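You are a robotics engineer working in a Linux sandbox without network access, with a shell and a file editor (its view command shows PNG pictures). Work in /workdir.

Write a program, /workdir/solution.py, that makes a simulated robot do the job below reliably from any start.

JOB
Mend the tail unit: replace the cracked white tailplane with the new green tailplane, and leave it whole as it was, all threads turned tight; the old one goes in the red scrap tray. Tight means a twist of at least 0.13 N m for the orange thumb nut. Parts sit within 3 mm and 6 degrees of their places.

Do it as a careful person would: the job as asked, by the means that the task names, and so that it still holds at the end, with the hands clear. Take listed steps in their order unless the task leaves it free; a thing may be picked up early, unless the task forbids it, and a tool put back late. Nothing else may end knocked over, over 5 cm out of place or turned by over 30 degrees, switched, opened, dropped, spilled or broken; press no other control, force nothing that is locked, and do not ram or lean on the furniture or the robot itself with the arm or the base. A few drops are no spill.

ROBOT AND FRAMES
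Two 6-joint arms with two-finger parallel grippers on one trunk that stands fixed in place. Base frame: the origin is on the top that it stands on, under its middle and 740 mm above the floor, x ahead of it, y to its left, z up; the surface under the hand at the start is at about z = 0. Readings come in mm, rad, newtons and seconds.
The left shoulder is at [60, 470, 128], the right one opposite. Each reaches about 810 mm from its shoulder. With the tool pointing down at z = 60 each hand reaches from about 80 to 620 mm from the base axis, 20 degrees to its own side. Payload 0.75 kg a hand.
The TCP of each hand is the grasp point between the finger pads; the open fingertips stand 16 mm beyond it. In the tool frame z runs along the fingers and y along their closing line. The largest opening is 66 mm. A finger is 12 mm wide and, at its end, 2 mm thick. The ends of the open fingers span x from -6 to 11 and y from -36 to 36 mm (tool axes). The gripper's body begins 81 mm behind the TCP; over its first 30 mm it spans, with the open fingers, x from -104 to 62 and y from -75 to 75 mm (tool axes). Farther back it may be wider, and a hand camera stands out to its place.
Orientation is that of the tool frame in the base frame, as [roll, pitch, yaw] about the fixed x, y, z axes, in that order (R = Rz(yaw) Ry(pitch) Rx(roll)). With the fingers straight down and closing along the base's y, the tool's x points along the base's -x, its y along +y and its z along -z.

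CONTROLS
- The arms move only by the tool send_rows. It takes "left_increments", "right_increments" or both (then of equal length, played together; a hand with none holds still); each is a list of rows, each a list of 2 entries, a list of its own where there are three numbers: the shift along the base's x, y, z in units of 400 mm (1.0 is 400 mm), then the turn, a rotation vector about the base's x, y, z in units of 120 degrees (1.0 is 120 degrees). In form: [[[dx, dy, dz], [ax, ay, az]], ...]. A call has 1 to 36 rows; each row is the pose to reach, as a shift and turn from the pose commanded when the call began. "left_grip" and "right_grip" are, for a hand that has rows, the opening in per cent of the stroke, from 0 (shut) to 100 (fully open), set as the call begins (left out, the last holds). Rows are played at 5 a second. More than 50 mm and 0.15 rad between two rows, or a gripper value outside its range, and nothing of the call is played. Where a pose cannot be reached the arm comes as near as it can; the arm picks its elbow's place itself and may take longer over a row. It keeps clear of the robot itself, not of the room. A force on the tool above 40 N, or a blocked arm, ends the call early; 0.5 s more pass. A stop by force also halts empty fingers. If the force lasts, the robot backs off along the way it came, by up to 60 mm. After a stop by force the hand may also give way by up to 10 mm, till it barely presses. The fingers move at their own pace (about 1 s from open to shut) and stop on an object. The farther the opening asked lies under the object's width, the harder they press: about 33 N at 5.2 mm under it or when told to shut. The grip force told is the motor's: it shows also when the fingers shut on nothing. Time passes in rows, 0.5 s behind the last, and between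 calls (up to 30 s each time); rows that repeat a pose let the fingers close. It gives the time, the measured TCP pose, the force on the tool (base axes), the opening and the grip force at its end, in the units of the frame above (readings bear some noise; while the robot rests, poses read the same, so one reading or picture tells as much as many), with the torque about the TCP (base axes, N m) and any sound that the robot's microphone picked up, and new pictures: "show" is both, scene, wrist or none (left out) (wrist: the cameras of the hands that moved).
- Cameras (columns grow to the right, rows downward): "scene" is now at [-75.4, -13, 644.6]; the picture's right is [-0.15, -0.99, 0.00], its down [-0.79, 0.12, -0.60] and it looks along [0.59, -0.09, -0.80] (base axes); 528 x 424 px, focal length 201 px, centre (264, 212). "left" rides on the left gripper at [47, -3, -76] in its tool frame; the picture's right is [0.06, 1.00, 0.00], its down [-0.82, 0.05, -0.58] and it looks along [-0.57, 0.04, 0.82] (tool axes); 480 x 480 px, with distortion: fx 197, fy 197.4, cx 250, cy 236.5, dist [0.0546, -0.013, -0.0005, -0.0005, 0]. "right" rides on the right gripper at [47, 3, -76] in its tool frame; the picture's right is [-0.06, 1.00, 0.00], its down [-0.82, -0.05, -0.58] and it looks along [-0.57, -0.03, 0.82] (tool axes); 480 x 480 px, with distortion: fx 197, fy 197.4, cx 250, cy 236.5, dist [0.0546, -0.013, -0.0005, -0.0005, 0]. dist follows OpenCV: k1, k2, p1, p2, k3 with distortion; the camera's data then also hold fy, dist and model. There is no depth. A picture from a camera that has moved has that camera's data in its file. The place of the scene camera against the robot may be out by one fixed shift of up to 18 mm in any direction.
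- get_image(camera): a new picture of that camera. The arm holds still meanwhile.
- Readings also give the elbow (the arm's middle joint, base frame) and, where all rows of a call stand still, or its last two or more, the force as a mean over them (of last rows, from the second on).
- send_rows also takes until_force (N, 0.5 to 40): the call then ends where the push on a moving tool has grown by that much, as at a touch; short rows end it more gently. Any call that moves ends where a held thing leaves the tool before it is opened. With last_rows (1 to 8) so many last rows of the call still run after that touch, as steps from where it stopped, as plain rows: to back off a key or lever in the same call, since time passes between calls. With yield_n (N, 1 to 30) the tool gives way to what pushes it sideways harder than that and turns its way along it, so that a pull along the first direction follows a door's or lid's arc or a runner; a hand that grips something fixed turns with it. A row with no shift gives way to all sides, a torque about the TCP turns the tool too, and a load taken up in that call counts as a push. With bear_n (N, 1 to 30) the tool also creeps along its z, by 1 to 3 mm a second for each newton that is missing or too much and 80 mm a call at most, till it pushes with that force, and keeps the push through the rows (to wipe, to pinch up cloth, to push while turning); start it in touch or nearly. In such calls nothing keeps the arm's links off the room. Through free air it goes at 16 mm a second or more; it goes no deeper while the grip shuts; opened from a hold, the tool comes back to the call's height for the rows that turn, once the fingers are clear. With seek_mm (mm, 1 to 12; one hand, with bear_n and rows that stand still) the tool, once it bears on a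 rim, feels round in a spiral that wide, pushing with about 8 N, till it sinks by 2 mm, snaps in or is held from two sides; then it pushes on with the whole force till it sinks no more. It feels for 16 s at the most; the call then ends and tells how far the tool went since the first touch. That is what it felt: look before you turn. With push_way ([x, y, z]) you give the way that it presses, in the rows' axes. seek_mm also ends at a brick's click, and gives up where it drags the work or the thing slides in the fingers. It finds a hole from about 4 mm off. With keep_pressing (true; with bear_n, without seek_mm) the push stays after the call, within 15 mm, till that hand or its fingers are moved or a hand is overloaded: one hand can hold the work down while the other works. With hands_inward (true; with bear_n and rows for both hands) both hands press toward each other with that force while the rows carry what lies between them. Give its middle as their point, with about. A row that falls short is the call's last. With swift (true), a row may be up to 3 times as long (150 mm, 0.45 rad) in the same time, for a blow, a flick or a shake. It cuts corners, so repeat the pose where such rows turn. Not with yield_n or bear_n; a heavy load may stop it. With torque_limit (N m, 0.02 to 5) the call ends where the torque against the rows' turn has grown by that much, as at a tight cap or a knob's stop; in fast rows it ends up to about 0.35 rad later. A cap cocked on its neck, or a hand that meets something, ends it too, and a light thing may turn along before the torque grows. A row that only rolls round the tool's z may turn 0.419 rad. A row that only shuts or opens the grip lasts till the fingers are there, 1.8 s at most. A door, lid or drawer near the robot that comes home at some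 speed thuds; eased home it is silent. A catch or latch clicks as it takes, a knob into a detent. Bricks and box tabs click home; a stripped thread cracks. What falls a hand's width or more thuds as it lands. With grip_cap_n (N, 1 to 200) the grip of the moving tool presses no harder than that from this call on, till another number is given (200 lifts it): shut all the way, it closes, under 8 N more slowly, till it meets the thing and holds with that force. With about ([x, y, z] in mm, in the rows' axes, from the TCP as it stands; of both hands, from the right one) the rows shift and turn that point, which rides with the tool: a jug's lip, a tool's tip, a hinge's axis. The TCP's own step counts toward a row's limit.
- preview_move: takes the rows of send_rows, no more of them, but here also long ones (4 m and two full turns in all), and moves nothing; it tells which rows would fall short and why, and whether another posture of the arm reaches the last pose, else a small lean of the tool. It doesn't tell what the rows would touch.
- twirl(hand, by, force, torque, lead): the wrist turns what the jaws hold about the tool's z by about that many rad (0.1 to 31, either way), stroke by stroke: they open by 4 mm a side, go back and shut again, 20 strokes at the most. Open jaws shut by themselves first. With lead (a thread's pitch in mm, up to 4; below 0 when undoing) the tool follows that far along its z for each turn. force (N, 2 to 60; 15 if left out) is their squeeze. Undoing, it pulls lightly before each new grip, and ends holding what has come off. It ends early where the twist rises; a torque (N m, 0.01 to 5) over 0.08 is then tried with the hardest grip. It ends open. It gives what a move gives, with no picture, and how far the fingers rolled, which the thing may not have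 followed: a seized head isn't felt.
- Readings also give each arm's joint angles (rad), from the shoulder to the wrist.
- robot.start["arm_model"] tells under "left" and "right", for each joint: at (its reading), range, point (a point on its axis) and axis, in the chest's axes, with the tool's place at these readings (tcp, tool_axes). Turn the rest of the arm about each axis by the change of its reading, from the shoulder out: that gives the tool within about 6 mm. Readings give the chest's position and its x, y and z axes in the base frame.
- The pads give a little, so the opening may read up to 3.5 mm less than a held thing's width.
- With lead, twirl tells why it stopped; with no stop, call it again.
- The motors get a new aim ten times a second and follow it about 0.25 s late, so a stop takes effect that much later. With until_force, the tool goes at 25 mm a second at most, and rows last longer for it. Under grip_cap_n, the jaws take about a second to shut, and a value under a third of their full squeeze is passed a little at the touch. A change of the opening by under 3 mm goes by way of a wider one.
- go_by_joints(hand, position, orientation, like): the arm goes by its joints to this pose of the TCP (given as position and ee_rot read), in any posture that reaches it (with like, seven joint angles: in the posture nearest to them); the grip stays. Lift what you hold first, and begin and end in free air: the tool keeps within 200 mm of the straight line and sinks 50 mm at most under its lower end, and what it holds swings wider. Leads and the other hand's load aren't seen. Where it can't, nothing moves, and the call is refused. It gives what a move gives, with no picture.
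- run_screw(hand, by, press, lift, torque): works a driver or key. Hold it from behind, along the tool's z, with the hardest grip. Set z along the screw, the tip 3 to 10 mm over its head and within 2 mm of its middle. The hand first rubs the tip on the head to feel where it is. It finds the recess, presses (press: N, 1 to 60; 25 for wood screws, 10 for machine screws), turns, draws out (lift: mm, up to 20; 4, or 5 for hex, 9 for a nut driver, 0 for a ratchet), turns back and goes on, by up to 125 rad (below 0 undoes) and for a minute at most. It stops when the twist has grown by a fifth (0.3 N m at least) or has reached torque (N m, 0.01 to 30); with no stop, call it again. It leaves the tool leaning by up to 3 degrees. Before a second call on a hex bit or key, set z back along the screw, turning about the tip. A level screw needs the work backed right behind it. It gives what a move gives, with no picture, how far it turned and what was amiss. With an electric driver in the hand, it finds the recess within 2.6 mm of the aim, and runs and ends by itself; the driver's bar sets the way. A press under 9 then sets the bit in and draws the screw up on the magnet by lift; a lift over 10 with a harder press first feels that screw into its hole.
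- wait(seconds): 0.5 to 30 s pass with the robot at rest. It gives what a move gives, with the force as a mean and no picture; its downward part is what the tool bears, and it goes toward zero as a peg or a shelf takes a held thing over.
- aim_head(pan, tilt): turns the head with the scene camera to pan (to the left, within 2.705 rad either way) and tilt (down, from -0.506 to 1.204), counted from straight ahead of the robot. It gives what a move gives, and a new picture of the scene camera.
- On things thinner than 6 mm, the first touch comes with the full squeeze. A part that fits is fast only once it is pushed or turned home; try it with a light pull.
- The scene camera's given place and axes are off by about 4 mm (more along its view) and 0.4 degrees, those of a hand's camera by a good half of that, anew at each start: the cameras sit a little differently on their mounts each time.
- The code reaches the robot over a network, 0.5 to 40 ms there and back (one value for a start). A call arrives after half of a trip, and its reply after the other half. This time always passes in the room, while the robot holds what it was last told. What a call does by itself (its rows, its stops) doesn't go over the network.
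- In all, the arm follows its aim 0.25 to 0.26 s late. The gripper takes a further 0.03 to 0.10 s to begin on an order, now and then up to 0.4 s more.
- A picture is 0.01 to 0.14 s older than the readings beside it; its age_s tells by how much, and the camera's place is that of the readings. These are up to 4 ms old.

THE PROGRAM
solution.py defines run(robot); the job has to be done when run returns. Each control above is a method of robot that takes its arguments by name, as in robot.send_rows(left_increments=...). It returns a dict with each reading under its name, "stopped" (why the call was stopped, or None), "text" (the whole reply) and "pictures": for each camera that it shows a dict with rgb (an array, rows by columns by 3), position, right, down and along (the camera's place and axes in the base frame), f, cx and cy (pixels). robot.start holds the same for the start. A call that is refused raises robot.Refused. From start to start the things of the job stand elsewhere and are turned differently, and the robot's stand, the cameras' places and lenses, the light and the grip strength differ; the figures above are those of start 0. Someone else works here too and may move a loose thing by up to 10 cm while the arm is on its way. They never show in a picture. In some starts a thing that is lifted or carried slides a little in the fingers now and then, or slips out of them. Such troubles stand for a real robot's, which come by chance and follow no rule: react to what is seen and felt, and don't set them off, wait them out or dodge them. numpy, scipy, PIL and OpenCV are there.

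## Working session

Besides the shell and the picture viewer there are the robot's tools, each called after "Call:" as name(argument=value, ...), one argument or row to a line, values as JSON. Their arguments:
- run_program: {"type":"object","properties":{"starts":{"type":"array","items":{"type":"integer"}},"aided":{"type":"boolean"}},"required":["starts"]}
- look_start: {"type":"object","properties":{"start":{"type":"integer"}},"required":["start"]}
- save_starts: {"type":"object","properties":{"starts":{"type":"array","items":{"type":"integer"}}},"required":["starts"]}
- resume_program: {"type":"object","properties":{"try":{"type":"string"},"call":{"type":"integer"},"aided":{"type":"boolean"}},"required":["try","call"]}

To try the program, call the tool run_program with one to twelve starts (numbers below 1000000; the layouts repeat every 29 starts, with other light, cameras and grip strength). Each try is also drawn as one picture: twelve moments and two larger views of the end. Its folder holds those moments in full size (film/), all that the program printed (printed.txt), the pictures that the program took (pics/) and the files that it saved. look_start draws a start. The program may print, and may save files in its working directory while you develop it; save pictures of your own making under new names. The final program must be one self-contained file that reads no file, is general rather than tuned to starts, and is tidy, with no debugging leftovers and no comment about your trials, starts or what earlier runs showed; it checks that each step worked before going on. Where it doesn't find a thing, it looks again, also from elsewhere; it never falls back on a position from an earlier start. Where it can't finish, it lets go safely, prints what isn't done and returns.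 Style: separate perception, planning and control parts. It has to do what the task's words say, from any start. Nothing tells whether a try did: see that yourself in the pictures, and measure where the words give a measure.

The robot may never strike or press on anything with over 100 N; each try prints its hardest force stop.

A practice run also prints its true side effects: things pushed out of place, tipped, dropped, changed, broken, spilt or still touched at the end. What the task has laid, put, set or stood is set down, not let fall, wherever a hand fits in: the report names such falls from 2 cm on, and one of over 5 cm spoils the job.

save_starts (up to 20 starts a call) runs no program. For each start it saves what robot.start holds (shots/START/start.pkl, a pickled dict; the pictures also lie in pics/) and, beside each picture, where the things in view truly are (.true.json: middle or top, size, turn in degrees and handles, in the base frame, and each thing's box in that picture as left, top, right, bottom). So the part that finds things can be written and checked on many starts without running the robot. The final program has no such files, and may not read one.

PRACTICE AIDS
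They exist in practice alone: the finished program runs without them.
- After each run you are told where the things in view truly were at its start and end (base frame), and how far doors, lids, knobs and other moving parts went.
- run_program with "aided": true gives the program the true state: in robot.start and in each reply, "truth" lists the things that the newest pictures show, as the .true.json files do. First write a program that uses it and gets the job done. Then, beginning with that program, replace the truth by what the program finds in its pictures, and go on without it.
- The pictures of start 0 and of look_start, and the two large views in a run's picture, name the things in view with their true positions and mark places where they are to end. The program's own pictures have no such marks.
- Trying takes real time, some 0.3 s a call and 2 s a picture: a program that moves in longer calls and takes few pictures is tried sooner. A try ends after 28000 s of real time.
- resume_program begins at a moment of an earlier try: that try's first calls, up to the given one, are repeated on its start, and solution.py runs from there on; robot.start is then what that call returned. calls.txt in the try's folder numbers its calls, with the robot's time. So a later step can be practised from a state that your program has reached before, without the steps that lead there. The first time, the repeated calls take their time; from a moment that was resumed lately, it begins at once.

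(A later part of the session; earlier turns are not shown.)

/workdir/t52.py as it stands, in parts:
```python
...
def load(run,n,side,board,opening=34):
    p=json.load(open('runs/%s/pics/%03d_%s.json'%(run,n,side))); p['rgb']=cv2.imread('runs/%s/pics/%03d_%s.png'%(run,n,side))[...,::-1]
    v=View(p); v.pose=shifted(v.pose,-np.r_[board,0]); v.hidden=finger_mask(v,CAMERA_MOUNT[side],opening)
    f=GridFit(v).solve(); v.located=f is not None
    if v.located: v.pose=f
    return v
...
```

```bash
cd /workdir && python3 - <<'E'
import cv2,numpy as np,glob,json
rows=[]
for s in (212,214,219,225,226,228):
    d=f'runs/049_start{s}'
    call=[int(l.split()[0]) for l in open(d+'/calls.txt') if 'go_by' in l][2]
    fs=[f for f in sorted(glob.glob(d+'/pics/*.png')) if 'scene' not in f]
    ns=[int(f.split('/')[-1][:3]) for f in fs]
    z=[json.load(open(f[:-4]+'.json'))['position'][2] for f in fs]
    ks=[k for k in range(1,len(fs)-1) if call+15<ns[k]<call+55 and ns[k+1]-ns[k]>=7 and z[k+1]>300 and z[k]<200]
    print(s,call,[ns[k] for k in ks])
    k=ks[0]; out=[]
    for j in (k-1,k,k+2):
        im=cv2.resize(np.ascontiguousarray(cv2.imread(fs[j])[::-1,::-1]),(240,240),interpolation=cv2.INTER_AREA)
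        cv2.putText(im,f'{s}:{ns[j]}',(4,16),0,0.55,(0,255,255),2); out.append(im)
    rows.append(np.hstack(out))
top=np.vstack([np.hstack(rows[i:i+2]) for i in (0,2,4)])
ims=[]
for d in sorted(glob.glob('runs/049_*')):
    im=cv2.imread(d+'/film.png')[400:600,960:1280][:,35:285]
    im=cv2.resize(im[40:190],(360,216),interpolation=cv2.INTER_CUBIC); cv2.putText(im,d[-3:],(4,16),0,0.55,(0,255,255),2); ims.append(im)
cv2.imwrite('tmp/s.png',np.vstack([top]+[np.hstack(ims[i:i+4]) for i in range(0,12,4)]))
E
md5sum solution.py
```

```text
212 86 [107]
214 222 [259]
219 149 [182]
225 176 [208]
226 135 [167]
228 164 [199]
878d3ddfb65679694661bbdc4db0105e  solution.py
```

View /workdir/tmp/s.png

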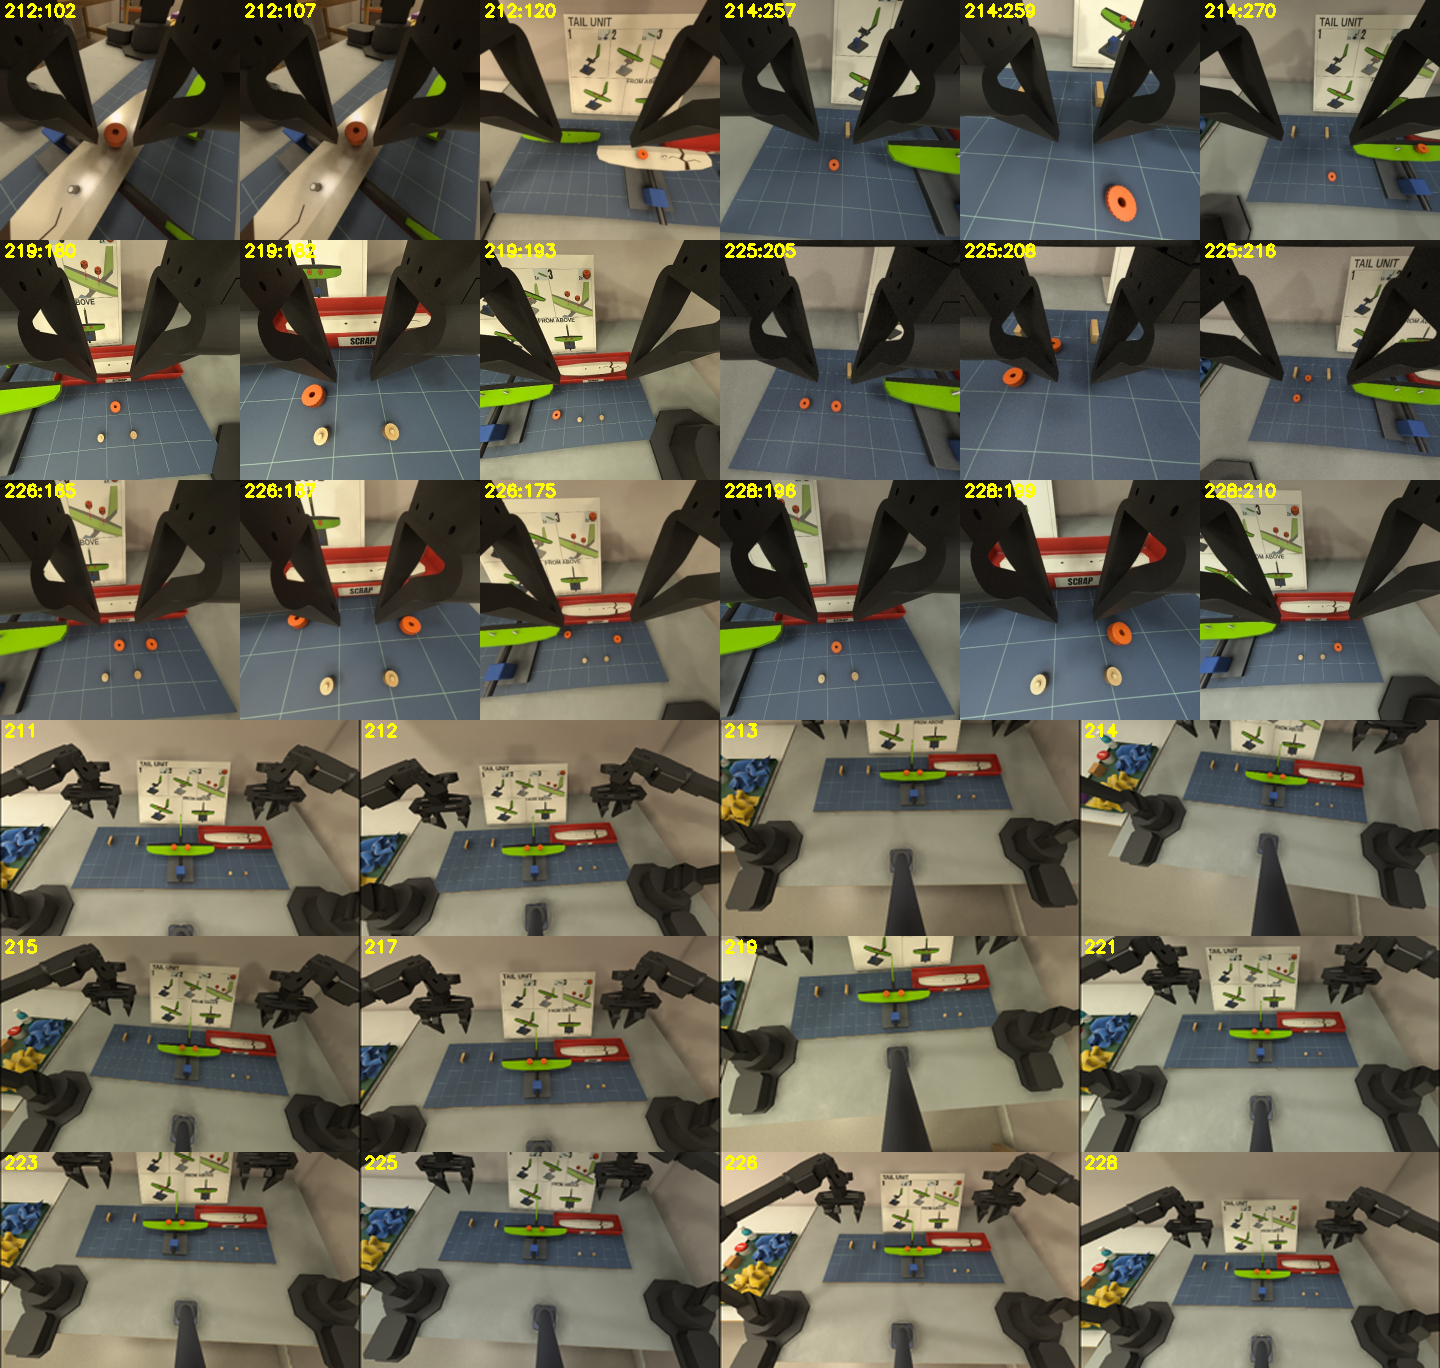

